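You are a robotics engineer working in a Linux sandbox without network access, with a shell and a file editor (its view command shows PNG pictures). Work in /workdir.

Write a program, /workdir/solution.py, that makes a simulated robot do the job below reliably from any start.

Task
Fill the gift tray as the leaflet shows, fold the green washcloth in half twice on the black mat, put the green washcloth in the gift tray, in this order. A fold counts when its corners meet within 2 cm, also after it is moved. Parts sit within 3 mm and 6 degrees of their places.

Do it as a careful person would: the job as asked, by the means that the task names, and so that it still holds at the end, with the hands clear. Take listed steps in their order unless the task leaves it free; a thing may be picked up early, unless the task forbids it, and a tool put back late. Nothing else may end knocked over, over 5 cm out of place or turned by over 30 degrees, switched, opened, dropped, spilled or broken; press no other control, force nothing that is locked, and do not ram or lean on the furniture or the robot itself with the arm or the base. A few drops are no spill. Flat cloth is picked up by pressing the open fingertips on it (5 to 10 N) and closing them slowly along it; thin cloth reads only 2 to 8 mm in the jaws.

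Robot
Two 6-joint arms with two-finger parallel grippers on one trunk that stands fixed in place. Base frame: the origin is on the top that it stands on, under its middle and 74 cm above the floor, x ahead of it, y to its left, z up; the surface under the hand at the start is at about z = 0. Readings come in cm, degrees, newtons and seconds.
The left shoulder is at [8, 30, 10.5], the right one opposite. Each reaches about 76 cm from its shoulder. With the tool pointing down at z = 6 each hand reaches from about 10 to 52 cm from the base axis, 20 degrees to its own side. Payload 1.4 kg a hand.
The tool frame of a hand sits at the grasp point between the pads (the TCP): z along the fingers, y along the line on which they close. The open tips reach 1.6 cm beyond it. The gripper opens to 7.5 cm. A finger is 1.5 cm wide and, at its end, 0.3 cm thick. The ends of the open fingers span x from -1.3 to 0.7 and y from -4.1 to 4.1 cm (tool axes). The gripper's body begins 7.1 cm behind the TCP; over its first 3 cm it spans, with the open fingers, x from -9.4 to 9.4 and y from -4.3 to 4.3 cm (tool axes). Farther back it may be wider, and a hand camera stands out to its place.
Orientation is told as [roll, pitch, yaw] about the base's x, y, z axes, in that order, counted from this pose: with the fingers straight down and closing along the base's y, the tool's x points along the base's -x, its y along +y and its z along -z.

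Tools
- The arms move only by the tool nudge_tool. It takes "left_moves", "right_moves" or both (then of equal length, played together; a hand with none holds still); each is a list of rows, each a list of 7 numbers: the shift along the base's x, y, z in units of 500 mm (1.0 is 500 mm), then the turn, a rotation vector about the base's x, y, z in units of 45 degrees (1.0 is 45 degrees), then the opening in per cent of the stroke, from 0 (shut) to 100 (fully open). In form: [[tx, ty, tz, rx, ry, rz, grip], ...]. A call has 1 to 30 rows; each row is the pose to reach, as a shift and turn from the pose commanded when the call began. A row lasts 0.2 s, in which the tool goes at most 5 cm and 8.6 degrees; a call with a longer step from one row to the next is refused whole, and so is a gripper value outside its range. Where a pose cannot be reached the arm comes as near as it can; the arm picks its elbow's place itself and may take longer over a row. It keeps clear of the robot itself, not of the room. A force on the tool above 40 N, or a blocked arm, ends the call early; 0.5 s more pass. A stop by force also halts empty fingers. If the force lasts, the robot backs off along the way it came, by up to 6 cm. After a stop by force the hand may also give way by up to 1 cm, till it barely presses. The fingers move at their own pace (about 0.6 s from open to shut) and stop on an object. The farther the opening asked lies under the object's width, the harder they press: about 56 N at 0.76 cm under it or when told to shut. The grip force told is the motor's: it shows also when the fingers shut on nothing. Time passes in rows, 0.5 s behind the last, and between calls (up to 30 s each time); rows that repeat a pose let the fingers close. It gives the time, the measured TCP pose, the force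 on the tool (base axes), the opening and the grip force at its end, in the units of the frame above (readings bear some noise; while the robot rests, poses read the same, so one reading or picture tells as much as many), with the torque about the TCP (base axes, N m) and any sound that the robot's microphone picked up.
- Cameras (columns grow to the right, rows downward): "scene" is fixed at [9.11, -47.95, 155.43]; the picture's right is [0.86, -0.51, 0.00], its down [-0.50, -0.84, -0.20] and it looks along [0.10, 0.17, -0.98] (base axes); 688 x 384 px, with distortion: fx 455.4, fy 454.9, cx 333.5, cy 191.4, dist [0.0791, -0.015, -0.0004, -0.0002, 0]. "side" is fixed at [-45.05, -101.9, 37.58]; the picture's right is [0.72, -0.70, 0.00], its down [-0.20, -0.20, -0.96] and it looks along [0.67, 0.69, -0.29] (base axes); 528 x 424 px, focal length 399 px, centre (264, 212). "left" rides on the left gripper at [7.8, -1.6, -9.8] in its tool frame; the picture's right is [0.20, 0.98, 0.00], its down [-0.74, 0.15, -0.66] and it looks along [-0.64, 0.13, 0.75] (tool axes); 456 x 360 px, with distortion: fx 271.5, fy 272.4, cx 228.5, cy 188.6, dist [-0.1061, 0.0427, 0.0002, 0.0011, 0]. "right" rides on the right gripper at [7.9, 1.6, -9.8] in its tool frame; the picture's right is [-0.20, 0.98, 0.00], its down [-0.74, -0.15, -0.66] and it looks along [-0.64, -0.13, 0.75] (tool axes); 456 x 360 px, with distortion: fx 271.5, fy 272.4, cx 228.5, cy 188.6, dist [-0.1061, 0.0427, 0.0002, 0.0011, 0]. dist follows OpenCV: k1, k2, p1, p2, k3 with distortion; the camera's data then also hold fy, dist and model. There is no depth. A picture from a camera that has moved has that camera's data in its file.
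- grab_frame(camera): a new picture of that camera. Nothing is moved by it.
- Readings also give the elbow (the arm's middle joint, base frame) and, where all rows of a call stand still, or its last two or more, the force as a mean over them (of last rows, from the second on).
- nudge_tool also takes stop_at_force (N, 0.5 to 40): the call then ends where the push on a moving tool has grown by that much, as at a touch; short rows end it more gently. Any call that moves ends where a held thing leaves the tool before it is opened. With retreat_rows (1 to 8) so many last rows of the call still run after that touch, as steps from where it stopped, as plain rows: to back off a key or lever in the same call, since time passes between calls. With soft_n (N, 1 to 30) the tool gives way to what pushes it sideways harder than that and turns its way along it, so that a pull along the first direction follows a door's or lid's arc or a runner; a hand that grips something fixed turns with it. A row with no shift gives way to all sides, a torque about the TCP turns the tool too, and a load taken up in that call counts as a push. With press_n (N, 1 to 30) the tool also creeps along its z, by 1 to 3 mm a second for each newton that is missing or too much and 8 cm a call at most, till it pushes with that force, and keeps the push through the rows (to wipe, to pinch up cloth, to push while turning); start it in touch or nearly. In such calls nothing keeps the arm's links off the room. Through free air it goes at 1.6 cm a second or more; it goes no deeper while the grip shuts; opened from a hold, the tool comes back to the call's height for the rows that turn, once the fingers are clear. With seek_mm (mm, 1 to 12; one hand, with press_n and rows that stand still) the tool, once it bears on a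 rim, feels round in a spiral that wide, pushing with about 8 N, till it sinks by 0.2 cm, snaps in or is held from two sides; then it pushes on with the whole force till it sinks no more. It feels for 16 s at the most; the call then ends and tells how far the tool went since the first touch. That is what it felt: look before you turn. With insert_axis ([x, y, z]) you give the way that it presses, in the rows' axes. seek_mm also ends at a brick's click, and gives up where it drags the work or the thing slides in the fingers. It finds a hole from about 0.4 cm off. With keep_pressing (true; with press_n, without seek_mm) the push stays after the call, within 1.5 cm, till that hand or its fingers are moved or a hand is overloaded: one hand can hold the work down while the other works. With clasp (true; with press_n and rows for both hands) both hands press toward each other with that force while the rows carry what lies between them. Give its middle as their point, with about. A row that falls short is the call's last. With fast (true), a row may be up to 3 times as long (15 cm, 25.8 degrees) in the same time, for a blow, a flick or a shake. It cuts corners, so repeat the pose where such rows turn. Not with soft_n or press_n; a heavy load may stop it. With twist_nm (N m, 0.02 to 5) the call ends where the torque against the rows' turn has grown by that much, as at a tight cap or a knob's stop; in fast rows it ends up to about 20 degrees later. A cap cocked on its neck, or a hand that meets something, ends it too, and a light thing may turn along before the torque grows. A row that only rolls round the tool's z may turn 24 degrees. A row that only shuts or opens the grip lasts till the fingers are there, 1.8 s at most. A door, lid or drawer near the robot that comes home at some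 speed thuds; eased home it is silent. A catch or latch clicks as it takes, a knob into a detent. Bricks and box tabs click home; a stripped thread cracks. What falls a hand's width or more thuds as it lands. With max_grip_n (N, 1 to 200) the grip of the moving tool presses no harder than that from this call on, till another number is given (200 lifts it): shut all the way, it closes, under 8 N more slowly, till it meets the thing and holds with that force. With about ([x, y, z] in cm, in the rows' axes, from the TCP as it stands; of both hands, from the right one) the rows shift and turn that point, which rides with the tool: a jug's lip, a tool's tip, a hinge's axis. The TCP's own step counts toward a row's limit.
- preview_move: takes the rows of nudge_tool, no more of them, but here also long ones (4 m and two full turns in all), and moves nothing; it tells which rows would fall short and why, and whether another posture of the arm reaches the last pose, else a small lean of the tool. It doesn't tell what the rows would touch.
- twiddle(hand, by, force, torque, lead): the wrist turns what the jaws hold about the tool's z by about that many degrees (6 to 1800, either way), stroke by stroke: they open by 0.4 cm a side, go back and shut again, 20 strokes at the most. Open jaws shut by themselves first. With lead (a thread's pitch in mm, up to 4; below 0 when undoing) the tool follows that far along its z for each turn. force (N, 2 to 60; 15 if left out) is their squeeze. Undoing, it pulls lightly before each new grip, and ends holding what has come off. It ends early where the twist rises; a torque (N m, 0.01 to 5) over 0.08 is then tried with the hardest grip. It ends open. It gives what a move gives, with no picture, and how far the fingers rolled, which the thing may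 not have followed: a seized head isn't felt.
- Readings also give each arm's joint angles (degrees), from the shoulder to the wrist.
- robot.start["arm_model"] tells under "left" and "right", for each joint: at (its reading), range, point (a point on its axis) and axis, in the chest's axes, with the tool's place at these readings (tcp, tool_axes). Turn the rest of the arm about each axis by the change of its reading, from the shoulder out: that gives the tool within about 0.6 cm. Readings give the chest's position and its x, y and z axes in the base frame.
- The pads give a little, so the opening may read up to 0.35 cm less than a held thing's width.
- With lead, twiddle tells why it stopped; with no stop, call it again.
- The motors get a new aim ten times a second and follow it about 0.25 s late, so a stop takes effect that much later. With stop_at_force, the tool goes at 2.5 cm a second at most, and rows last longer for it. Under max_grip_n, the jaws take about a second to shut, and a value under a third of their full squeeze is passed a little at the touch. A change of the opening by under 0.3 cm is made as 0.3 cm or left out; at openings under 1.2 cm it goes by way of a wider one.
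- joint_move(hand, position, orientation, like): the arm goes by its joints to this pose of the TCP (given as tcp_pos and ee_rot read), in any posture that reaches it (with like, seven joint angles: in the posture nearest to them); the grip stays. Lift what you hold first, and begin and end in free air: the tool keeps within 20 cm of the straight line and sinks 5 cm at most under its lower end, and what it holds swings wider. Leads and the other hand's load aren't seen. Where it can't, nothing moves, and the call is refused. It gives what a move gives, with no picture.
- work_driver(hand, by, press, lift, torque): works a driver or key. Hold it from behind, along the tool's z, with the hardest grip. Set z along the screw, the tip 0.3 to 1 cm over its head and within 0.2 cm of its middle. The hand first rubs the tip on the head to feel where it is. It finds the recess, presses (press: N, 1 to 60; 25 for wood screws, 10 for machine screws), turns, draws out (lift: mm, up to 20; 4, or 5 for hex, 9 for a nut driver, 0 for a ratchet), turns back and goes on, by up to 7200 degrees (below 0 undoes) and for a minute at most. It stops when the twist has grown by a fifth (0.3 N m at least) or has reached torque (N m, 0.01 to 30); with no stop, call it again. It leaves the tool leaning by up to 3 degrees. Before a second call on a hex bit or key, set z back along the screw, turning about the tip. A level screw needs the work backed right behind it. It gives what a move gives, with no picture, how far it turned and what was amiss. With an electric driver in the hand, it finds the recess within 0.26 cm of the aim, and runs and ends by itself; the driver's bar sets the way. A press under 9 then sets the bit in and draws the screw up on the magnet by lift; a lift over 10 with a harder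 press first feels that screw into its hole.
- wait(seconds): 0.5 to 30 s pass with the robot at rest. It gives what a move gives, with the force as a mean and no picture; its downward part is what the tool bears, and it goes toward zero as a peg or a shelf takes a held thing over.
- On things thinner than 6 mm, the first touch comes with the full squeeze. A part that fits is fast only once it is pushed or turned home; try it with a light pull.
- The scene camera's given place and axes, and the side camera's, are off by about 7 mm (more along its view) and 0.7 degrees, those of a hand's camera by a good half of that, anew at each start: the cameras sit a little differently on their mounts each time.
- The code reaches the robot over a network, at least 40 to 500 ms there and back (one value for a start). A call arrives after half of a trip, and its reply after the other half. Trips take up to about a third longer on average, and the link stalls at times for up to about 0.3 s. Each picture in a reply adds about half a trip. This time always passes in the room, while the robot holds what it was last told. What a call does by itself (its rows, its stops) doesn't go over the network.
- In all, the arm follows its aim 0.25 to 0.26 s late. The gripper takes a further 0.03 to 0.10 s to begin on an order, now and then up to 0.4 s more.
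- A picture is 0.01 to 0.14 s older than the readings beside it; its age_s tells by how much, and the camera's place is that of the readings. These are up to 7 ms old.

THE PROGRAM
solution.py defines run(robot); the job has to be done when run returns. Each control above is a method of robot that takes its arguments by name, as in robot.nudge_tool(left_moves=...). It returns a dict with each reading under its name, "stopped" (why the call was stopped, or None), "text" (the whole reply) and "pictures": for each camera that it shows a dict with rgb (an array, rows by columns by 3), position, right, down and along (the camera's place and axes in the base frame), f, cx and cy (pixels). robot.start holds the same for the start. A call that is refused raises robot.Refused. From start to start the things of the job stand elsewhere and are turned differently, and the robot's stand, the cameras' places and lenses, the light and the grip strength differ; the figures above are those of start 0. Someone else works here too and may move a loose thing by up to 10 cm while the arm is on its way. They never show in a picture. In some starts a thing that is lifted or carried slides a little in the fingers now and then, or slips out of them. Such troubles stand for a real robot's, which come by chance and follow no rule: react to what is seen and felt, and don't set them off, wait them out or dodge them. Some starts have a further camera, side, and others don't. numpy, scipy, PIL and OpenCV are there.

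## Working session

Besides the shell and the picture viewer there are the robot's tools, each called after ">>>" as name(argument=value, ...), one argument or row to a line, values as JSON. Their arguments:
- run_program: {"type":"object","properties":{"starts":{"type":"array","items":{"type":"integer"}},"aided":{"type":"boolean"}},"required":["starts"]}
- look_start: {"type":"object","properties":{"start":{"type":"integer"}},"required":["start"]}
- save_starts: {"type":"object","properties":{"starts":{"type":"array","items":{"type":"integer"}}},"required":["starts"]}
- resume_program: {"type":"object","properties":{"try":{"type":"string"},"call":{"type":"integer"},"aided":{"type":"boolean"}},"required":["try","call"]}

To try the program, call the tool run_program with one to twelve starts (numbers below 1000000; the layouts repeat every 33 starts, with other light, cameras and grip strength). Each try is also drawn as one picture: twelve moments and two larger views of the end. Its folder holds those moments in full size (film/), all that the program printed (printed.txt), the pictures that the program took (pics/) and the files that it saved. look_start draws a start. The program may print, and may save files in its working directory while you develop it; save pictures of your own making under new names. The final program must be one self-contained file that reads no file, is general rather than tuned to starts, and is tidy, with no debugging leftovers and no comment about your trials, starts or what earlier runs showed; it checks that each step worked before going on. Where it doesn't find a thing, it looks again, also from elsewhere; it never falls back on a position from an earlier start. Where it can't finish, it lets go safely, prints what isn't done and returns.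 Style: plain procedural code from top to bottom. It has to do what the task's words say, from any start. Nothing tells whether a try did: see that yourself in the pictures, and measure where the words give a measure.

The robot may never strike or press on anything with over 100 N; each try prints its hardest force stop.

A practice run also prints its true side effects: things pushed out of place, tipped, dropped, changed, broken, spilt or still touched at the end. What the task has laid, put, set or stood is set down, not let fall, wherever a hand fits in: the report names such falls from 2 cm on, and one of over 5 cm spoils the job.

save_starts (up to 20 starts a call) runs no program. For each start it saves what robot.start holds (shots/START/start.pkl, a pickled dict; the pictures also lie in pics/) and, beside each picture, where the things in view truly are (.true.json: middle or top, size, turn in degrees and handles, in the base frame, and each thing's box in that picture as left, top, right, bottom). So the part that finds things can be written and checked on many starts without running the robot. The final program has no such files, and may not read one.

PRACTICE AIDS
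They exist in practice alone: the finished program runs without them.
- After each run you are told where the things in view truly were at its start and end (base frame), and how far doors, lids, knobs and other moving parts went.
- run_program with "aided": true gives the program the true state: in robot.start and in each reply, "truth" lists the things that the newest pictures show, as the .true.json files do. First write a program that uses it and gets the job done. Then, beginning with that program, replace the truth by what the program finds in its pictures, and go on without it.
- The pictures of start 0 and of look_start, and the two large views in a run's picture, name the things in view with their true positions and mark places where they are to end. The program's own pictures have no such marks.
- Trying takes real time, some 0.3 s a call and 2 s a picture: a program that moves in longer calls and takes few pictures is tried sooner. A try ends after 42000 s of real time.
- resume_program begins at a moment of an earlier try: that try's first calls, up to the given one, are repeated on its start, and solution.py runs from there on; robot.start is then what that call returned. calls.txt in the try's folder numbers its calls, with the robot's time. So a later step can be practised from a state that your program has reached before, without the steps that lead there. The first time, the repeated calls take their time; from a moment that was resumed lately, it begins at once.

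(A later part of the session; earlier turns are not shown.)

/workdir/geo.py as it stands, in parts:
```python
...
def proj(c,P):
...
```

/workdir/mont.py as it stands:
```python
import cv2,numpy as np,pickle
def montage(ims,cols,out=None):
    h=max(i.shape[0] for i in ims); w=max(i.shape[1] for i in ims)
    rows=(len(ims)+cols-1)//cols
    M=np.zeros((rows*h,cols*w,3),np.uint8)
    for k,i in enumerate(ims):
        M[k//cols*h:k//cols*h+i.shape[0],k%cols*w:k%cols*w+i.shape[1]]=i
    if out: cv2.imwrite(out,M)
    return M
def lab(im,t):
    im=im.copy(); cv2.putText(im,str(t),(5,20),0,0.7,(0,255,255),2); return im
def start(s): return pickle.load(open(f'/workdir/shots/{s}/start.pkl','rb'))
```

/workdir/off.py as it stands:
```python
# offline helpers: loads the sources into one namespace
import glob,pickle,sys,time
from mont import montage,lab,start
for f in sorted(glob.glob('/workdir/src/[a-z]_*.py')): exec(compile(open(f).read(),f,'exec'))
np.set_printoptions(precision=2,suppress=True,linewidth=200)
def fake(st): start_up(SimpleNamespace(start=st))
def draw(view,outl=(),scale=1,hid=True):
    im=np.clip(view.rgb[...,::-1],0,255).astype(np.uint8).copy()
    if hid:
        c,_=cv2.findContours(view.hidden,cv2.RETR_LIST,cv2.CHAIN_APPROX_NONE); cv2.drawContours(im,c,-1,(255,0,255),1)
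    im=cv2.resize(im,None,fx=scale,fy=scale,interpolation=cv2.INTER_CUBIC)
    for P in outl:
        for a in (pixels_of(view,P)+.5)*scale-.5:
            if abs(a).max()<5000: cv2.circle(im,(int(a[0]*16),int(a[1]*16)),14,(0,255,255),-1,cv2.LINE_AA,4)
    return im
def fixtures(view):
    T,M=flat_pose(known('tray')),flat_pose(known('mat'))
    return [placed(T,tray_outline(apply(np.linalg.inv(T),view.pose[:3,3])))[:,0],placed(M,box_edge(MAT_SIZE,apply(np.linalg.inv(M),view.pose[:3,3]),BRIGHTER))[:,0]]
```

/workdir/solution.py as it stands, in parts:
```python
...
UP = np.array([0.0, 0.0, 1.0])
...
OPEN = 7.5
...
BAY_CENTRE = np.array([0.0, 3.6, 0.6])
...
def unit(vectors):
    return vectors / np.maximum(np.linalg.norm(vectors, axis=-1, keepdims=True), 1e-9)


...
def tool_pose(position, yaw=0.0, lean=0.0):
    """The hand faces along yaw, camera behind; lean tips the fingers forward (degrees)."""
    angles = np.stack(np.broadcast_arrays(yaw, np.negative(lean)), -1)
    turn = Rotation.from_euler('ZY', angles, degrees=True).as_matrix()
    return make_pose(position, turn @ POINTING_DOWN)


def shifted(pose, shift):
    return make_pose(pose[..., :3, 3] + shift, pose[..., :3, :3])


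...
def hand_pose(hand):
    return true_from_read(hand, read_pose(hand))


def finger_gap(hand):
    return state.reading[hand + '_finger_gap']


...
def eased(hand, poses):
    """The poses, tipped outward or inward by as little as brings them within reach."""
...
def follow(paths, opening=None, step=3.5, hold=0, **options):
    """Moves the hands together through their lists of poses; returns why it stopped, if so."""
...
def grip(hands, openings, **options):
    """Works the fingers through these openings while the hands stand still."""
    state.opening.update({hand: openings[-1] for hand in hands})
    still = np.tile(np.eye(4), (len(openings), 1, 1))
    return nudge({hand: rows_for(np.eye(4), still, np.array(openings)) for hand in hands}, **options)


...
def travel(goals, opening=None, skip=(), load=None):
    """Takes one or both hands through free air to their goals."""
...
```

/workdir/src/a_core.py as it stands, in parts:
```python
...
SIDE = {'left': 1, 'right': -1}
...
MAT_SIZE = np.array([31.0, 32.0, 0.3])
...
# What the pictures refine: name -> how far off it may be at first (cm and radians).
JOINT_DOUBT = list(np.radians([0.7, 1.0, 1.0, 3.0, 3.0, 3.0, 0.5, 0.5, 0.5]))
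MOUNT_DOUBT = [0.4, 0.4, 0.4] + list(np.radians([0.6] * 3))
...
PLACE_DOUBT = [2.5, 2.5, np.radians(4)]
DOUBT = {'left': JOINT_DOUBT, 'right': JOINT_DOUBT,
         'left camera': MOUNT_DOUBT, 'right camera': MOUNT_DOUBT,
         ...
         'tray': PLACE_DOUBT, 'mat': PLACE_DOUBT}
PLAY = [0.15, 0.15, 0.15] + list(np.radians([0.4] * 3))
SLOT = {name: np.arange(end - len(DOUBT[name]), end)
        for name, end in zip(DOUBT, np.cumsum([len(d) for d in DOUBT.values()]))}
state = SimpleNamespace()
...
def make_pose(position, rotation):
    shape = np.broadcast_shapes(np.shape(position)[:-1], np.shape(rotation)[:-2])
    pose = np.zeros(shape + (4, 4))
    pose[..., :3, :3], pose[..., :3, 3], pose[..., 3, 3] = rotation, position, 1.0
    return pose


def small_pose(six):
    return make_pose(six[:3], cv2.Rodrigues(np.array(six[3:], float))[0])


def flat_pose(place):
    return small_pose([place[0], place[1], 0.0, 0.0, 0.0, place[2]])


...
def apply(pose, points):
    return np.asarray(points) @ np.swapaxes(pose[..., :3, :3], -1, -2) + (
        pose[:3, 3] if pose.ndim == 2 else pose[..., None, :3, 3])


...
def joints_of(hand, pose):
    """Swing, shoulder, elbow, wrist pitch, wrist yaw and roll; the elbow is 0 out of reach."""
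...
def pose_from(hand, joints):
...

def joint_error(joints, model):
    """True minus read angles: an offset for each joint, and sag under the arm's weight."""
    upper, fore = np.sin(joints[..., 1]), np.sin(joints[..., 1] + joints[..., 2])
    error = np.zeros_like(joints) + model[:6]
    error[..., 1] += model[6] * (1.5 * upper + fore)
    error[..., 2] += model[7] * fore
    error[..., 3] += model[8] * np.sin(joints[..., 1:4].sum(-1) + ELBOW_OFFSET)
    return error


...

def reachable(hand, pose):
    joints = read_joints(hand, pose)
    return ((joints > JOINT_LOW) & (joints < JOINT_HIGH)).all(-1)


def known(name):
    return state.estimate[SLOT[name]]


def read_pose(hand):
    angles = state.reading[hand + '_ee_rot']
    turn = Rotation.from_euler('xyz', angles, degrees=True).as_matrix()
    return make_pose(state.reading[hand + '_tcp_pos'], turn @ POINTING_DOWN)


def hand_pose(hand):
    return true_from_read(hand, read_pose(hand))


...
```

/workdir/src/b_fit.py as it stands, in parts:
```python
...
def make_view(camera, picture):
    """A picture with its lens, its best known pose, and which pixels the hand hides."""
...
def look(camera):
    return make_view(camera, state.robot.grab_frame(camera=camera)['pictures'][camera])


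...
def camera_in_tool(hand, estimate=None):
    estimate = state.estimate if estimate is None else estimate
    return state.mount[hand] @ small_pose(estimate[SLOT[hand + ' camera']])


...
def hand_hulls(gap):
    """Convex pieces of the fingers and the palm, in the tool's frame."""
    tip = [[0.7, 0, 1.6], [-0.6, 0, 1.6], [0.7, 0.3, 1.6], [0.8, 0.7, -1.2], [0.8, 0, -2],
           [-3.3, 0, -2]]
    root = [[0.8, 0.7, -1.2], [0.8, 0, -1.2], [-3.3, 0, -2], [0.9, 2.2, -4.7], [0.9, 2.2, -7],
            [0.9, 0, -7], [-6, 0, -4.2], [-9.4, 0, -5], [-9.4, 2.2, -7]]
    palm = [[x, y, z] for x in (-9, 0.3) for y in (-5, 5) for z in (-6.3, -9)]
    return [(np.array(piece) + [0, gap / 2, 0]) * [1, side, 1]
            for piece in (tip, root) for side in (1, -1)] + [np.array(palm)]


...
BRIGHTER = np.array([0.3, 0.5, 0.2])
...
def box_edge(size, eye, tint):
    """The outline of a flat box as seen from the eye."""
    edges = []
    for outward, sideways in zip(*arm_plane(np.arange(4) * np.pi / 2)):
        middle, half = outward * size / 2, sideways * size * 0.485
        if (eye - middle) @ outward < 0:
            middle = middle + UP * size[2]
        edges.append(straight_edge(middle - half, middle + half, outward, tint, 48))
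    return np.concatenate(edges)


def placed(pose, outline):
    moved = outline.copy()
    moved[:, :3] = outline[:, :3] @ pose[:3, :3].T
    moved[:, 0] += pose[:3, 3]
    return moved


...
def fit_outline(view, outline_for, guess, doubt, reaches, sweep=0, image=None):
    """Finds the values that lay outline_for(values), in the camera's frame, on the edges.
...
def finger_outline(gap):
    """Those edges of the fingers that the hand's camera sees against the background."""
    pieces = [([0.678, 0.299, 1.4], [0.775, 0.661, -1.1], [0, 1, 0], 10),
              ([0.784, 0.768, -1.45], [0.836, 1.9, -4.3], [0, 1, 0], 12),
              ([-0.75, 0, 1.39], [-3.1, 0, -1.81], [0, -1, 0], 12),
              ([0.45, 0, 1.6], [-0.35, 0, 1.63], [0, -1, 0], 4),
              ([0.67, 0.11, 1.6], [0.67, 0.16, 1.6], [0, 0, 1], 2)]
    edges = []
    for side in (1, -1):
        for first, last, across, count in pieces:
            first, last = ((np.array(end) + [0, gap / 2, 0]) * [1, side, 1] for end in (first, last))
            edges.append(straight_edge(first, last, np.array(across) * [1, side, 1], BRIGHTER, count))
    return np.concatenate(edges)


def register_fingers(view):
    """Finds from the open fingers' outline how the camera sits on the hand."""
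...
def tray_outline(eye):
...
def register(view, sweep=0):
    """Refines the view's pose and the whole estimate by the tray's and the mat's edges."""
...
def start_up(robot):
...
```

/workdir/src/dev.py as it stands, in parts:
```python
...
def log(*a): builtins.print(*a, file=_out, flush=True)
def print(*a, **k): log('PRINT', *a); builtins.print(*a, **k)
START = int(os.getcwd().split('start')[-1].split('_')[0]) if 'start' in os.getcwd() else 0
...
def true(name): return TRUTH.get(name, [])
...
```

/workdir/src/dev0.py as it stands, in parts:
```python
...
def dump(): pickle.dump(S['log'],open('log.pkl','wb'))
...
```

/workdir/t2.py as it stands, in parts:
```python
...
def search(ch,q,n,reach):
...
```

```bash
cd /workdir; grep -h -v pic runs/006_start0/out.txt | cut -c1-230 | head -24; grep -c False runs/006_start*/out.txt; cat > t6.py <<'EOF'
from off import *
OUT={}
for s in (0,1,2,3,4,13):
    L=pickle.load(open(f'runs/006_start{s}/log.pkl','rb')); st=L[0]['start']; fake(st); dy=30*(s==13)
    for h in SIDE: register_fingers(make_view(h,st['pictures'][h]))
    mount={h:camera_in_tool(h) for h in SIDE}; m6={h:known(h+' camera').copy() for h in SIDE}
    pics=[e for e in L if e['kind']=='pic']; fin=pics[-1]['state']['estimate']
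    for e in pics:
        h=e['cam']; state.reading=e['r']; state.estimate=fin.copy(); v=make_view(h,e['pic'])
        T,M=flat_pose([28.8,-32+dy,0]),flat_pose([29.8,1.5+dy,0])
        p0=T@np.linalg.inv(flat_pose(known('tray')))@v.pose if h=='right' else M@np.linalg.inv(flat_pose(known('mat')))@v.pose
        o=np.concatenate([placed(T,tray_outline(apply(np.linalg.inv(T),p0[:3,3]))),placed(M,box_edge(MAT_SIZE,apply(np.linalg.inv(M),p0[:3,3]),BRIGHTER))])
        f=fit_outline(v,lambda x:placed(np.linalg.inv(p0@small_pose(x)),o),np.zeros(6),np.diag([1,1,1,.03,.03,.03])**2,(14,9,6,4,2.5,2,2))
        if f.share>.6 and f.count>50: OUT.setdefault((s,h),[]).append(dict(read=v.read,cam=p0@small_pose(f.values),cov=f.doubt,mount=mount[h],m6=m6[h],nom=state.mount[h],n=e['n']))
pickle.dump(OUT,open('cal2.pkl','wb')); print({k:len(v) for k,v in OUT.items()})
EOF
python3 t6.py
```

```text
#1 t=4.0 16r 9s  | l [23.23, 31.28, 6.65] [0.1, -26.4, -82.9] F[0.4, 0.8, -1.0] g7.5 | r [27.39, -24.92, 8.03] [0.2, -13.5, 53.4] F[-2.2, -1.1, -1.9] g7.5  : [[1.0, 0.0, 0.0], [0.0, 1.0, 0.0], [0.0, 0.0, 1.0]]
left True 221 0.68 miss [-0.26 -0.17  0.02] [-0.45  1.14  1.4 ]
right True 162 0.99 miss [-0.42 -0.49 -0.28] [-0.91  1.55  2.44]
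#4 t=7.6 9r 6s  | l [44.41, 21.69, 9.76] [1.0, -3.7, -81.0] F[-4.5, 1.4, -1.9] g7.5 | r [15.32, -12.08, 19.36] [2.0, -28.9, 42.9] F[0.1, -0.7, -1.2] g7.5  : [[1.0, 0.0, 0.0], [0.0, 1.0, 0.0], [0.0, 0.0, 1.0]]
left True 77 1.0 miss [-0.04 -0.13  0.05] [-0.61 -0.52  0.29]
right True 215 0.99 miss [-0.28 -0.51 -0.3 ] [-1.33 -0.03  0.6 ]
#7 t=10.3 6r 7s  | l [48.11, 24.53, 10.88] [1.0, -28.7, -66.8] F[2.7, -1.2, 0.2] g7.5 | r [23.06, -14.25, 9.13] [-0.3, -24.7, 69.4] F[-2.7, -0.4, -0.9] g7.5  : [[1.0, 0.0, 0.0], [0.0, 1.0, 0.0], [0.0, 0.0, 1.0]]
left True 146 0.9 miss [-0.24 -0.03 -0.16] [ 0.77  0.94 -0.43]
right True 200 1.0 miss [0.15 0.27 0.51] [ 0.07 -0.56  0.22]
#10 t=14.2 13r 11s  | l [27.99, 20.1, 20.93] [0.6, -17.3, -14.8] F[1.1, 0.5, 1.3] g7.5 | r [44.63, -40.71, 13.43] [-0.8, -24.9, 55.4] F[-2.7, 1.3, -1.8] g7.5  : [[1.0, 0.0, 0.0], [0.0, 1.0, 0.0], [0.0, 0.0, 1.0]]
left True 75 1.0 miss [0.06 0.06 0.36] [ 0.17 -0.64  0.4 ]
right True 102 0.74 miss [ 0.15 -0.32 -0.3 ] [-0.17 -0.08 -0.31]
#13 t=20.0 22r 16s  | l [27.85, 20.06, 18.05] [0.9, -16.9, -37.1] F[0.8, -1.3, 1.8] g7.5 | r [21.28, -44.93, 16.89] [2.0, -7.4, -73.5] F[4.2, -1.8, 2.8] g7.5  : [[1.0, 0.0, 0.0], [0.0, 1.0, 0.0], [0.0, 0.0, 1.0]]
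left True 128 0.98 miss [ 0.05 -0.01  0.  ] [0.47 0.04 0.2 ]
right True 223 0.97 miss [ 0.2  -0.15 -0.01] [-0.16 -0.87  0.44]
#16 t=27.2 30r 20s  | l [21.28, 38.78, 13.96] [0.4, 1.9, -56.5] F[2.1, 0.3, 1.2] g7.5 | r [22.13, -14.09, 15.51] [-2.0, 0.5, 66.1] F[-2.2, -4.9, -4.2] g7.5  : [[1.0, 0.0, 0.0], [0.0, 1.0, 0.0], [0.0, 0.0, 1.0]]
#17 t=28.9 5r 5s  | l [21.28, 38.78, 13.95] [0.4, 2.0, -56.5] F[1.6, 0.4, 0.4] g7.5 | r [18.94, -10.93, 15.39] [-1.7, 1.3, 84.8] F[0.2, -0.3, 0.9] g7.5  : [[1.0, 0.0, 0.0], [0.0, 1.0, 0.0], [0.0, 0.0, 1.0]]
left True 81 1.0 miss [ 0.07 -0.09 -0.15] [-0.45 -0.07 -0.03]
right True 180 0.94 miss [-0.15  0.17 -0.01] [ 0.45 -0.51 -0.76]
#20 t=33.6 17r 14s  | l [46.13, 20.98, 7.79] [1.3, -4.2, -103.3] F[-3.2, 0.7, -1.4] g7.5 | r [23.26, -7.25, 19.3] [3.1, -16.5, -10.6] F[-0.3, 0.0, -0.7] g7.5  : [[1.0, 0.0, 0.0], [0.0, 1.0, 0.0], [0.0, 0.0, 1.0]]
left True 127 1.0 miss [-0.28  0.05  0.27] [ 0.31 -0.35  0.  ]
right True 170 0.74 miss [-0.15 -0.02 -0.22] [-0.21  1.12  0.79]
#23 t=37.0 11r 9s  | l [37.59, 29.17, 17.86] [0.9, -18.4, -74.4] F[1.3, -0.4, 0.8] g7.5 | r [31.25, -33.38, 11.05] [4.0, -22.8, -62.7] F[2.1, 1.7, 1.3] g7.5  : [[1.0, 0.0, 0.0], [0.0, 1.0, 0.0], [0.0, 0.0, 1.0]]
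left True 184 0.99 miss [ 0.24  0.11 -0.27] [-0.18  0.38 -0.67]
runs/006_start0/out.txt:0
runs/006_start1/out.txt:0
runs/006_start13/out.txt:0
runs/006_start2/out.txt:0
runs/006_start3/out.txt:1
runs/006_start4/out.txt:0
{(0, 'left'): 22, (0, 'right'): 22, (1, 'left'): 22, (1, 'right'): 22, (2, 'left'): 22, (2, 'right'): 22, (3, 'left'): 20, (3, 'right'): 22, (4, 'left'): 22, (4, 'right'): 22, (13, 'left'): 22, (13, 'right'): 22}
```

```bash
cd /workdir; sed -i 's/extra = r\[.text.\].split(.chest axes.)\[-1\].*$/extra = r["text"].split("chest axes")[-1].split("]]", 1)[-1].replace("\\n", " ").strip()[:260]/' src/dev.py; cat > t7.py <<'EOF'
from off import *
from scipy.optimize import least_squares
OUT=pickle.load(open('cal2.pkl','rb')); fake(start(0))
def six(T): return np.concatenate([T[...,:3,3],Rotation.from_matrix(T[...,:3,:3]).as_rotvec()],-1)
rad=np.radians
G={'off':(6,rad([.7,1,1,3,3,3])),'flex':(3,rad([1,1,1])),'base':(3,[.6]*3),'tool':(3,[.5]*3),'mount':(6,[.3]*3+list(rad([.5]*3))),'btilt':(2,rad([.5,.5])),'trot':(2,rad([2,2])),'gain':(6,[.02]*6),'flex6':(2,rad([1,1]))}
def run(groups,show=False):
  allr=[];X=[]
  for (s,h),D in OUT.items():
    read=np.array([d['read'] for d in D]); cam=np.array([d['cam'] for d in D]); q=joints_of(h,read); mount=D[0]['mount']
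    Ws=[]
    for d in D:
        A=np.zeros((6,6)); Mi=mount
        for i in range(6): A[:,i]=six(np.linalg.inv(Mi)@small_pose(np.eye(6)[i]*1e-5)@Mi)/1e-5
        Ws.append(np.linalg.cholesky(np.linalg.inv(d['cov']+A@np.diag(np.square([.1]*3+list(rad([.3]*3))))@A.T)).T)
    Ws=np.array(Ws); sd=np.concatenate([G[g][1] for g in groups]); ends=np.cumsum([G[g][0] for g in groups])
    def model(x):
        p={g:np.zeros(G[g][0]) for g in G}
        for g,e in zip(groups,ends): p[g]=x[e-G[g][0]:e]
        e=joint_error(q,np.r_[p['off'],p['flex']])+p['gain']*(q-rad([0,20,80,60,0,0]))
        e[:,4]+=p['flex6'][0]*np.sin(q[:,4])+0; e[:,5]+=p['flex6'][1]*read[:,2,1]
        B=make_pose(state.base[h]*[1,1,0],np.eye(3))
        return B@small_pose(np.r_[p['base'],p['btilt'],0])@np.linalg.inv(B)@pose_from(h,q+e)@small_pose(np.r_[p['tool'],p['trot'],0])@mount@small_pose(p['mount'])
    def res(x): return np.einsum('nij,nj->ni',Ws,six(np.linalg.inv(cam)@model(x))).ravel()
    r=least_squares(lambda x:np.r_[res(x),x/sd],np.zeros(len(sd)),loss='soft_l1',f_scale=2,x_scale=sd)
    Mi=np.linalg.inv(mount); d=six(np.linalg.inv(cam@Mi)@model(r.x)@Mi)*[1,1,1,57.3,57.3,57.3]
    allr.append((r.cost,d)); X.append(r.x*np.concatenate([np.where(np.array(G[g][1])<.1,57.3,1) for g in groups]))
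  d=np.vstack([a[1] for a in allr]); print(groups,'cost %.0f'%sum(a[0] for a in allr),np.median(abs(d),0)*1.48)
  if show:
    for k,x in zip(OUT,X): print(k,*[x[e-G[g][0]:e] for g,e in zip(groups,ends)])
run(['off','mount']); run(['off','flex','mount'])
for g in ('base','tool','btilt','trot','gain','flex6'): run(['off','flex','mount',g])
run(['off','flex','base','tool','gain'],True)
EOF
python3 t7.py
```

```text
['off', 'mount'] cost 1625 [0.22 0.29 0.24 0.42 0.39 0.22]
['off', 'flex', 'mount'] cost 1520 [0.21 0.27 0.2  0.47 0.41 0.23]
['off', 'flex', 'mount', 'base'] cost 676 [0.1  0.1  0.15 0.35 0.36 0.23]
['off', 'flex', 'mount', 'tool'] cost 1510 [0.21 0.27 0.21 0.47 0.41 0.23]
['off', 'flex', 'mount', 'btilt'] cost 1220 [0.21 0.23 0.16 0.31 0.29 0.2 ]
['off', 'flex', 'mount', 'trot'] cost 1511 [0.21 0.27 0.2  0.45 0.42 0.22]
['off', 'flex', 'mount', 'gain'] cost 1266 [0.16 0.22 0.2  0.36 0.45 0.37]
['off', 'flex', 'mount', 'flex6'] cost 1499 [0.21 0.28 0.21 0.43 0.44 0.24]
['off', 'flex', 'base', 'tool', 'gain'] cost 722 [0.11 0.11 0.15 0.49 0.39 0.2 ]
(0, 'left') [ 0.01  0.03  0.05  0.29  0.37 -1.5 ] [0.23 0.2  0.65] [ 0.39  0.19 -0.03] [ 0.04 -0.11 -0.38] [-0.03 -0.13 -0.13  0.02  1.01 -0.28]
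(0, 'right') [-0.23 -0.16  0.08  2.94  0.23 -3.99] [-0.03 -0.13  0.6 ] [ 1.2   0.47 -0.73] [-0.01 -0.05 -0.44] [-0.05  0.31 -0.19  0.02  0.27 -0.12]
(1, 'left') [ 0.75 -0.02  0.04 -0.87 -1.42  0.03] [0.27 0.2  0.55] [-0.23  0.08  0.01] [ 0.1   0.02 -0.27] [ 0.08  0.12 -0.15 -0.21  1.28 -0.1 ]
(1, 'right') [ 0.38 -0.27 -0.38 -0.89 -1.47  0.  ] [ 0.15 -0.12  0.12] [-0.56  0.31 -0.38] [ 0.07 -0.07 -0.39] [-0.09  0.41  0.26 -0.04  0.18 -0.09]
(2, 'left') [ 0.    0.    0.26  2.99  1.35 -3.17] [ 0.1  -0.23  1.18] [ 1.45  0.04 -0.59] [-0.17 -0.13 -0.36] [ 0.14  0.92  0.43  0.16  0.45 -0.09]
(2, 'right') [ 0.39 -0.37  0.4  -1.68 -2.04 -0.44] [0.02 0.35 0.45] [-0.29  0.36 -0.26] [ 0.1   0.05 -0.51] [ 0.01  0.61  0.07 -0.2   1.41 -0.18]
(3, 'left') [-0.49 -0.07 -0.18  2.73  2.55 -0.09] [0.26 0.07 1.44] [ 1.17 -0.18 -0.18] [-0.03 -0.05 -0.18] [-0.05  0.12  0.09  0.14 -0.3  -0.11]
(3, 'right') [-0.43 -0.09  0.04  0.21  0.72  4.  ] [0.31 0.09 0.21] [ 0.14 -0.21 -0.5 ] [-0.04  0.02 -0.71] [-0.05  0.56  0.09 -0.31  0.98 -0.12]
(4, 'left') [ 0.01  0.24 -0.1   2.82  1.89 -1.37] [0.07 0.07 0.49] [ 1.11 -0.24 -0.26] [-0.14  0.01 -0.39] [ 0.19 -0.21  0.18  0.03  0.99 -0.08]
(4, 'right') [ 0.49 -0.24  0.14  2.35 -1.81 -0.3 ] [0.01 0.05 0.47] [ 1.01  0.21 -0.54] [-0.09  0.11 -0.47] [ 0.07  0.29  0.08 -0.05  0.33 -0.1 ]
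(13, 'left') [ 0.57 -0.22 -0.06 -3.01 -1.83 -0.79] [ 0.01  0.32 -0.22] [-1.15  0.32 -0.3 ] [-0.07 -0.02 -0.52] [-0.07  0.22  0.17 -0.2   0.85 -0.12]
(13, 'right') [ 0.33  0.17  0.55 -1.6  -1.67 -0.97] [-0.13  0.16  0.53] [-0.65  0.37 -0.36] [-0.13 -0.05 -0.62] [-0.12  0.01 -0.48 -0.11  0.12  0.02]
```

```bash
cd /workdir; sed -i '/^run(/d;/^for g in (/d' t7.py; cat >> t7.py <<'EOF'
run(['off','base','mount']); run(['off','base','btilt']); run(['off','base','btilt','mount']);run(['off','base','btilt','tool']);run(['off','base','btilt','mount','flex']);run(['off','base','btilt','mount','trot']);run(['off','base','btilt','mount','flex6'])
run(['off','flex','base','btilt','mount'],True)
EOF
python3 t7.py
```

```text
['off', 'base', 'mount'] cost 721 [0.09 0.11 0.15 0.38 0.37 0.23]
['off', 'base', 'btilt'] cost 528 [0.12 0.1  0.12 0.19 0.21 0.19]
['off', 'base', 'btilt', 'mount'] cost 423 [0.08 0.09 0.1  0.18 0.21 0.18]
['off', 'base', 'btilt', 'tool'] cost 449 [0.08 0.09 0.1  0.2  0.22 0.19]
['off', 'base', 'btilt', 'mount', 'flex'] cost 400 [0.09 0.09 0.09 0.17 0.19 0.18]
['off', 'base', 'btilt', 'mount', 'trot'] cost 421 [0.08 0.09 0.1  0.18 0.21 0.18]
['off', 'base', 'btilt', 'mount', 'flex6'] cost 420 [0.08 0.09 0.1  0.18 0.2  0.18]
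['off', 'flex', 'base', 'btilt', 'mount'] cost 400 [0.09 0.09 0.09 0.17 0.19 0.18]
(0, 'left') [ 0.06  0.76  0.09  0.56  0.15 -1.8 ] [0.1  0.14 0.61] [0.53 0.25 0.01] [ 0.09 -1.13] [-0.03  0.02 -0.1  -0.16 -0.05 -0.08]
(0, 'right') [-0.21  0.03 -0.13  3.08  0.44 -3.89] [0.28 0.04 0.6 ] [ 1.36  0.44 -0.64] [ 0.16 -0.77] [-0.03  0.18 -0.19 -0.17 -0.14 -0.22]
(1, 'left') [ 0.62  0.79  0.13 -0.89 -1.83 -0.3 ] [0.08 0.3  0.42] [ 0.06  0.25 -0.04] [ 0.19 -1.33] [ 0.03  0.06 -0.18 -0.06 -0.   -0.03]
(1, 'right') [ 0.27 -0.16 -0.21 -1.11 -1.25 -0.11] [0.28 0.06 0.48] [-0.41  0.28 -0.27] [-0.04 -0.63] [-0.03  0.16 -0.28 -0.07 -0.14 -0.11]
(2, 'left') [-0.15  0.05  0.32  2.74  1.1  -3.38] [0.21 0.15 0.61] [ 1.44  0.03 -0.45] [ 0.11 -0.66] [-0.04  0.29 -0.25 -0.04  0.13  0.03]
(2, 'right') [ 0.42 -0.31  0.39 -1.47 -1.77 -0.42] [0.43 0.26 0.91] [-0.12  0.28 -0.13] [ 0.02 -1.06] [ 0.07  0.03 -0.17 -0.22 -0.04 -0.12]
(3, 'left') [-0.57  0.47  0.08  2.74  2.53 -0.4 ] [0.16 0.13 0.78] [ 1.41 -0.21 -0.22] [-0.04 -0.97] [-0.03  0.09 -0.19  0.04 -0.02 -0.  ]
(3, 'right') [-0.3   0.37  0.04  0.12  0.98  4.13] [0.31 0.26 0.37] [ 0.33 -0.38 -0.33] [-0.19 -1.12] [ 0.13  0.31 -0.29 -0.13 -0.28 -0.22]
(4, 'left') [-0.21  1.03  0.15  2.88  1.53 -1.59] [0.   0.12 0.34] [ 1.43 -0.24 -0.19] [-0.24 -0.95] [-0.08  0.25 -0.16 -0.03  0.29  0.24]
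(4, 'right') [ 0.48  0.09  0.01  2.55 -1.55 -0.2 ] [0.15 0.04 0.49] [ 1.15  0.12 -0.54] [-0.09 -0.78] [ 0.14  0.25 -0.19 -0.08 -0.08 -0.19]
(13, 'left') [ 0.41  0.35  0.03 -2.87 -1.37 -0.91] [0.15 0.19 0.25] [-0.84  0.26 -0.08] [-0.13 -0.96] [-0.09  0.11 -0.18 -0.33  0.14  0.17]
(13, 'right') [ 0.13  0.37  0.38 -1.54 -0.39 -0.76] [0.23 0.65 0.15] [ 0.01  0.23 -0.4 ] [-0.03 -1.67] [ 0.02  0.53 -0.31  0.13 -0.13 -0.15]
```

```bash
cd /workdir; python3 - <<'EOF'
p='/workdir/src/a_core.py'; s=open(p).read()
s=s.replace("JOINT_DOUBT = list(np.radians([0.7, 1.0, 1.0, 3.0, 3.0, 3.0, 0.5, 0.5, 0.5]))","ARM_DOUBT = [1.0, 0.5, 0.5] + list(np.radians([0.4, 1.0, 0.6, 0.8, 0.6, 2.7, 2.2, 2.7]))")
s=s.replace("'left': JOINT_DOUBT, 'right': JOINT_DOUBT","'left': ARM_DOUBT, 'right': ARM_DOUBT")
s=s.replace("PLAY = [0.15, 0.15, 0.15] + list(np.radians([0.4] * 3))","PLAY = [0.12, 0.12, 0.12] + list(np.radians([0.3] * 3))")
a=s.index("def joint_error"); b=s.index("def reachable")
s=s[:a]+'''def stand_error(hand, error):
    """The first five of an arm's errors shift and tilt its stand; the rest offset its joints."""
    foot = make_pose(state.base[hand] * [1, 1, 0], np.eye(3))
    return foot @ small_pose(np.r_[error[:5], 0.0]) @ np.linalg.inv(foot)


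def true_from_read(hand, read, error):
    return stand_error(hand, error) @ pose_from(hand, joints_of(hand, read) + error[5:])


def read_joints(hand, pose):
    error = known(hand)
    return joints_of(hand, np.linalg.inv(stand_error(hand, error)) @ pose) - error[5:]


'''+s[b:]
s=s.replace("return true_from_read(hand, read_pose(hand))","return true_from_read(hand, read_pose(hand), known(hand))")
open(p,'w').write(s)
EOF
cat > t8.py <<'EOF'
from off import *
X=[]
for s in range(40):
    st=start(s); fake(st)
    for h in SIDE:
        ok=register_fingers(make_view(h,st['pictures'][h]))
        if not ok: print('fail',s,h)
        X.append(np.r_[camera_in_tool(h)[:3,3]-state.mount[h][:3,3],np.degrees(known(h+' camera')[3:])])
X=np.array(X)
for i in (0,1): print(X[i::2].mean(0),X[i::2].std(0))
print(np.sqrt(np.diag(state.doubt)[SLOT['right camera']])*[1,1,1,57,57,57])
EOF
python3 t8.py
```

```text
[ 0.05  0.05  0.18  0.08  0.   -0.02] [0.36 0.23 0.49 0.21 0.15 0.22]
[-0.04 -0.03  0.15  0.14  0.15  0.17] [0.38 0.24 0.38 0.16 0.17 0.22]
[0.11 0.06 0.04 0.29 0.43 0.21]
```

```bash
cd /workdir; python3 - <<'EOF'
p='/workdir/src/b_fit.py'; s=open(p).read()
a=s.index("    pieces = [([0.678"); b=s.index("    edges = []\n    for side in (1, -1):")
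s=s[:a]+'''    pieces = [([0.678, 0.299, 1.18], [0.775, 0.661, -1.32], [0, 1, 0], 10),
              ([0.784, 0.768, -1.67], [0.836, 1.9, -4.52], [0, 1, 0], 12),
              ([-0.75, 0, 1.17], [-3.1, 0, -2.03], [0, -1, 0], 12),
              ([0.45, 0, 1.38], [-0.35, 0, 1.41], [0, -1, 0], 4),
              ([0.67, 0.11, 1.38], [0.67, 0.16, 1.38], [0, 0, 1], 2)]
'''+s[b:]
a=s.index("    tip = [[0.7"); b=s.index("    return [(np.array(piece)")
s=s[:a]+'''    tip = [[0.7, 0, 1.4], [-0.6, 0, 1.4], [0.7, 0.3, 1.4], [0.8, 0.7, -1.4], [0.8, 0, -2.2],
           [-3.3, 0, -2.2]]
    root = [[0.8, 0.7, -1.4], [0.8, 0, -1.4], [-3.3, 0, -2.2], [0.9, 2.2, -4.9], [0.9, 2.0, -6.8],
            [0.9, 0, -6.8], [-6, 0, -4.6], [-9.4, 0, -5.6], [-9.4, 2.0, -6.8]]
    palm = [[x, y, z] for x in (-9, 0.3) for y in (-5, 5) for z in (-6.8, -9)]
'''+s[b:]
open(p,'w').write(s)
EOF
cat > src/xlib.py <<'EOF'
def dev_setup(robot):
    start_up(robot)
    for h in SIDE: register_fingers(make_view(h, robot.start['pictures'][h]))
    global DY
    DY = dy = 30 if START % 33 in (13, 19, 24) else 0
    state.estimate[SLOT['tray']] = [28.8, -32 + dy, 0]; state.estimate[SLOT['mat']] = [29.8, 1.5 + dy, 0]
    u = unit(np.array([17, 0, 26.5])); state.leaflet = make_pose(np.array([55.7, -25 + dy, 13.3]), np.column_stack([np.cross([0, 1, 0], u), [0, 1, 0], u]))
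    for t in true('votive glass') + sum([true(c + ' votive candle') for c in ('blue', 'purple', 'cream', 'pink')], []):
        state.parts.append(SimpleNamespace(foot=np.r_[t['centre'][:2], 0], radius=t['size'][0] / 2, height=t['size'][2], wick=0))
    return dy
def mine(P): return apply(flat_pose(known('mat')) @ np.linalg.inv(flat_pose([29.8, 1.5 + DY, 0])), P)
def dev_calibrate():
    for k, (l, r) in enumerate([(((22, 17, 13), -30, 5), ((24, -16, 13), 30, 5)), (((38, 19, 12), -70, 10), ((36, -18, 13), 70, 15)), (((40, 15, 11), 0, 15), ((38, -12, 12), 10, 20))]):
        if DY: l, r = [(((26, 45, 13), 20, 5), ((22, 5, 13), 60, 10)), (((38, 45, 12), -40, 10), ((34, 0, 13), 70, 20)), (((38, 24, 11), 20, 15), ((24, 16, 12), 70, 25))][k]
        travel({'left': tool_pose(*l), 'right': tool_pose(*r)}, OPEN)
        for h in SIDE: register(look(h), sweep=45 if k == 0 else 0)
def cloth(tag, cams=('scene',)):
    TAG[0] = tag
    for c in cams: look(c)
    t = true('green washcloth')[0]; c = np.array(t['own_corners']); TAG[0] = ''
    d = np.linalg.norm(c[:, None] - c, axis=2)
    log('CLOTH', tag, c.tolist(), 'top', t['top_z'], 'open', t.get('lies_open'), 'f1 %.1f %.1f all %.1f' % (d[0, 3], d[1, 2], d.max()), 'outline', np.array(t['corners'])[:, :2].tolist())
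    return mine(c)
EOF
cat > src/x2.py <<'EOF'
def pinch(hands, g, force=7):
    grip(hands, [g] * 6, press_n=force)
    log('touch', *[hand_pose(h)[:3, 3] for h in hands])
    for _ in range(3):
        g0 = max(finger_gap(h) for h in hands)
        grip(hands, list(np.linspace(g0, 0, int(g0 / 0.35) + 2)[1:]) + [0, 0], press_n=force)
        if max(finger_gap(h) for h in hands) < 1.2 and not state.reading['stopped']: break
    log('pinched', *[(hand_pose(h)[:3, 3], finger_gap(h)) for h in hands])
def tip_pose(p, yaw, lean): 
    T = tool_pose(np.array(p, float), yaw, lean); return shifted(T, -1.4 * T[:3, 2])
def fold(picks, lands, g, height, tag, zl=1.2):
    H = list(picks)
    travel({h: tip_pose(picks[h][0] + UP * 2.0, *picks[h][1:]) for h in H}, g)
    for h in H: register(look(h))
    follow({h: [tip_pose(picks[h][0] + UP * 0.4, *picks[h][1:])] for h in H})
    log('aim', *[tip_pose(*picks[h])[:3, 3] for h in H])
    pinch(H, g)
    cloth(tag + ' pinch', H[:1] + ['scene'])
    def path(h, ts):
        (p, y0, l0), (q, y1, l1) = picks[h], lands[h]
        return eased(h, [tip_pose(p + (q - p) * (0.5 - 0.5 * np.cos(np.pi * t) + t) / 2 + UP * (height * np.sin(np.pi * t) ** .8 + t * (zl - p[2])), y0 + (y1 - y0) * t, l0 + (l1 - l0) * t) for t in ts])
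    ts = np.linspace(0, 1 - 1e-9, 17)[1:]
    follow({h: path(h, ts[:8]) for h in H}); cloth(tag + ' mid', ['side', 'scene'])
    follow({h: path(h, ts[8:]) for h in H}); cloth(tag + ' land', H[:1] + ['scene'])
    grip(H, [1, 1.8, 2.5, 2.5])
    follow({h: eased(h, [shifted(hand_pose(h), UP * z) for z in (1, 2.5, 5, 8)]) for h in H})
def MAIN(robot):
    dev_setup(robot); dev_calibrate(); v = VARIANTS.index(START)
    far, yaw, u, w, g, lean = [(1, 0, .9, 2, 3, 15), (1, 90, 1, 1, 4, 18), (1, 90, 1.8, 1, 2.5, 18), (1, 45, .9, .9, 4.5, 15), (1, 0, .9, 1, 4, 15), (0, 45, 1.5, 1.5, 2.5, 15), (0, 0, .9, 2, 3, 15), (0, 90, 1, 1, 4, 18)][v]
    c = cloth('start'); picks = {}; lands = {}
    for h, (a, b) in dict(left=(3, 0), right=(2, 1)).items():
        if not far: a, b = b, a
        e = unit(c[b] - c[a]); s = np.array([0, -SIDE[h], 0])
        picks[h] = (c[a] + u * e + w * s, -SIDE[h] * yaw, lean); lands[h] = (c[b] - u * e + w * s, -SIDE[h] * yaw, lean)
    fold(picks, lands, g, 8, 'f1')
    x = 22 if far else 37
    travel({'left': tool_pose([x + 1, 14, 14], -80, 12), 'right': tool_pose([x, -22, 14], 70, 12)}, OPEN); c = cloth('F1', ['left', 'scene'])
    h, yaw, u, g, l0, l1 = [('left', 0, 1, 4, 5, 5), ('left', 0, 1.5, 6, 5, 5), ('left', -90, 1, 3, 20, 0), ('right', 90, 1, 3, 5, 40)][(v + v // 4) % 4]
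    x = (c[:, 0].min() + 7.0) if far else c[:, 0].max() - 7.0
    if h == 'right': travel({'left': tool_pose([30, 36, 13], 0, 5)})
    else: travel({'right': tool_pose([30, -36, 13], 0, 5)})
    if not far: l0, l1 = max(l0, 20), max(l1, 25); yaw = yaw or -20
    fold({h: (np.array([x, mine([0, 15.7, 0])[1] - u, .9]), yaw, l0)}, {h: (np.array([x, mine([0, -12.4, 0])[1] + u, .9]), yaw, l1)}, g, 8, 'f2', 1.8)
    travel({'left': tool_pose([30, 36, 13], 0, 5)}); travel({'right': tool_pose([x, -9, 14], 80, 10)}, OPEN); c = cloth('F2', ['right', 'scene'])
    y0 = mine([0, -12.4, 0])[1]; bay = apply(flat_pose(known('tray')), BAY_CENTRE); mid = np.array([x, y0 + 7, 1.2])
    off, yaw, g = [([0, 0, 0], 0, 7), ([0, -5.5, 0], 0, 5.5), ([0, -4, 0], 0, 7), ([0, -5.5, 0], 90, 4)][v % 4]
    fold({'right': (mid + off, yaw, 10)}, {'right': (bay * [1, 1, 0] + off + [0, -1, 1.2], yaw, 10)}, g, 11, 'tr', 2.2)
    travel({'right': tool_pose([30, -28, 14], 10, 10)}, OPEN); cloth('END', ['right', 'scene'])
VARIANTS = [0, 1, 2, 4, 5, 6, 7, 8]
EOF
cat > build.sh <<'EOF'
#!/bin/bash
# build.sh            -> final program;  build.sh dev [exp.py] -> with logging wrapper
cd /workdir
if [ -z "$1" ]; then cat src/[a-w]_*.py > solution.py
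else (cat src/[a-w]_*.py; echo; echo "MAIN = globals().get('run')"; cat src/dev.py; [ -n "$2" ] && cat src/xlib.py src/$2) > solution.py; fi
python3 -m py_compile solution.py && echo built $(wc -l < solution.py) lines
EOF
cat > cv.py <<'EOF'
# cv.py cams(comma) tagfilter(regex) cols dirs... -> v/a.png
import sys,re
from mont import *; from geo import *
def crop(c,P,half,size=380):
    q=proj(c,P); d=(np.array(P)-c['position'])@c['along']; h=half*c['f']/d
    M=np.array([[size/2/h,0,size/2-q[0]*size/2/h],[0,size/2/h,size/2-q[1]*size/2/h]])
    return cv2.warpAffine(np.ascontiguousarray(c['rgb'][...,::-1]),M,(size,size),flags=cv2.INTER_CUBIC)
if __name__=='__main__':
  ims=[]; n=int(sys.argv[3]); W=min(456,1900//n)
  for d in sys.argv[4:]:
    for e in pickle.load(open(f'{d}/log.pkl','rb')):
        if e['kind']=='pic' and e['cam'] in sys.argv[1].split(',') and re.search(sys.argv[2],e['tag']+' '+e['who']+' #%d '%e['n']):
            c=e['pic']; s=d.split('start')[1]; y0=31 if int(s.split('_')[0])%33 in(13,19,24) else 1
            im=crop(c,[30,y0-(14 if re.search('tr|END',e['tag']) else 0),3],22,W)[W//10:W-W//9] if e['cam'] in('scene','side') else cv2.resize(c['rgb'][::-1,::-1,::-1],(W,W*360//456),interpolation=cv2.INTER_AREA)
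            ims.append(lab(im,s+' '+(e['tag'] or '#%d'%e['n'])))
  montage(ims,n,'v/a.png')
EOF
./build.sh dev x2.py
```

```text
built 797 lines
```

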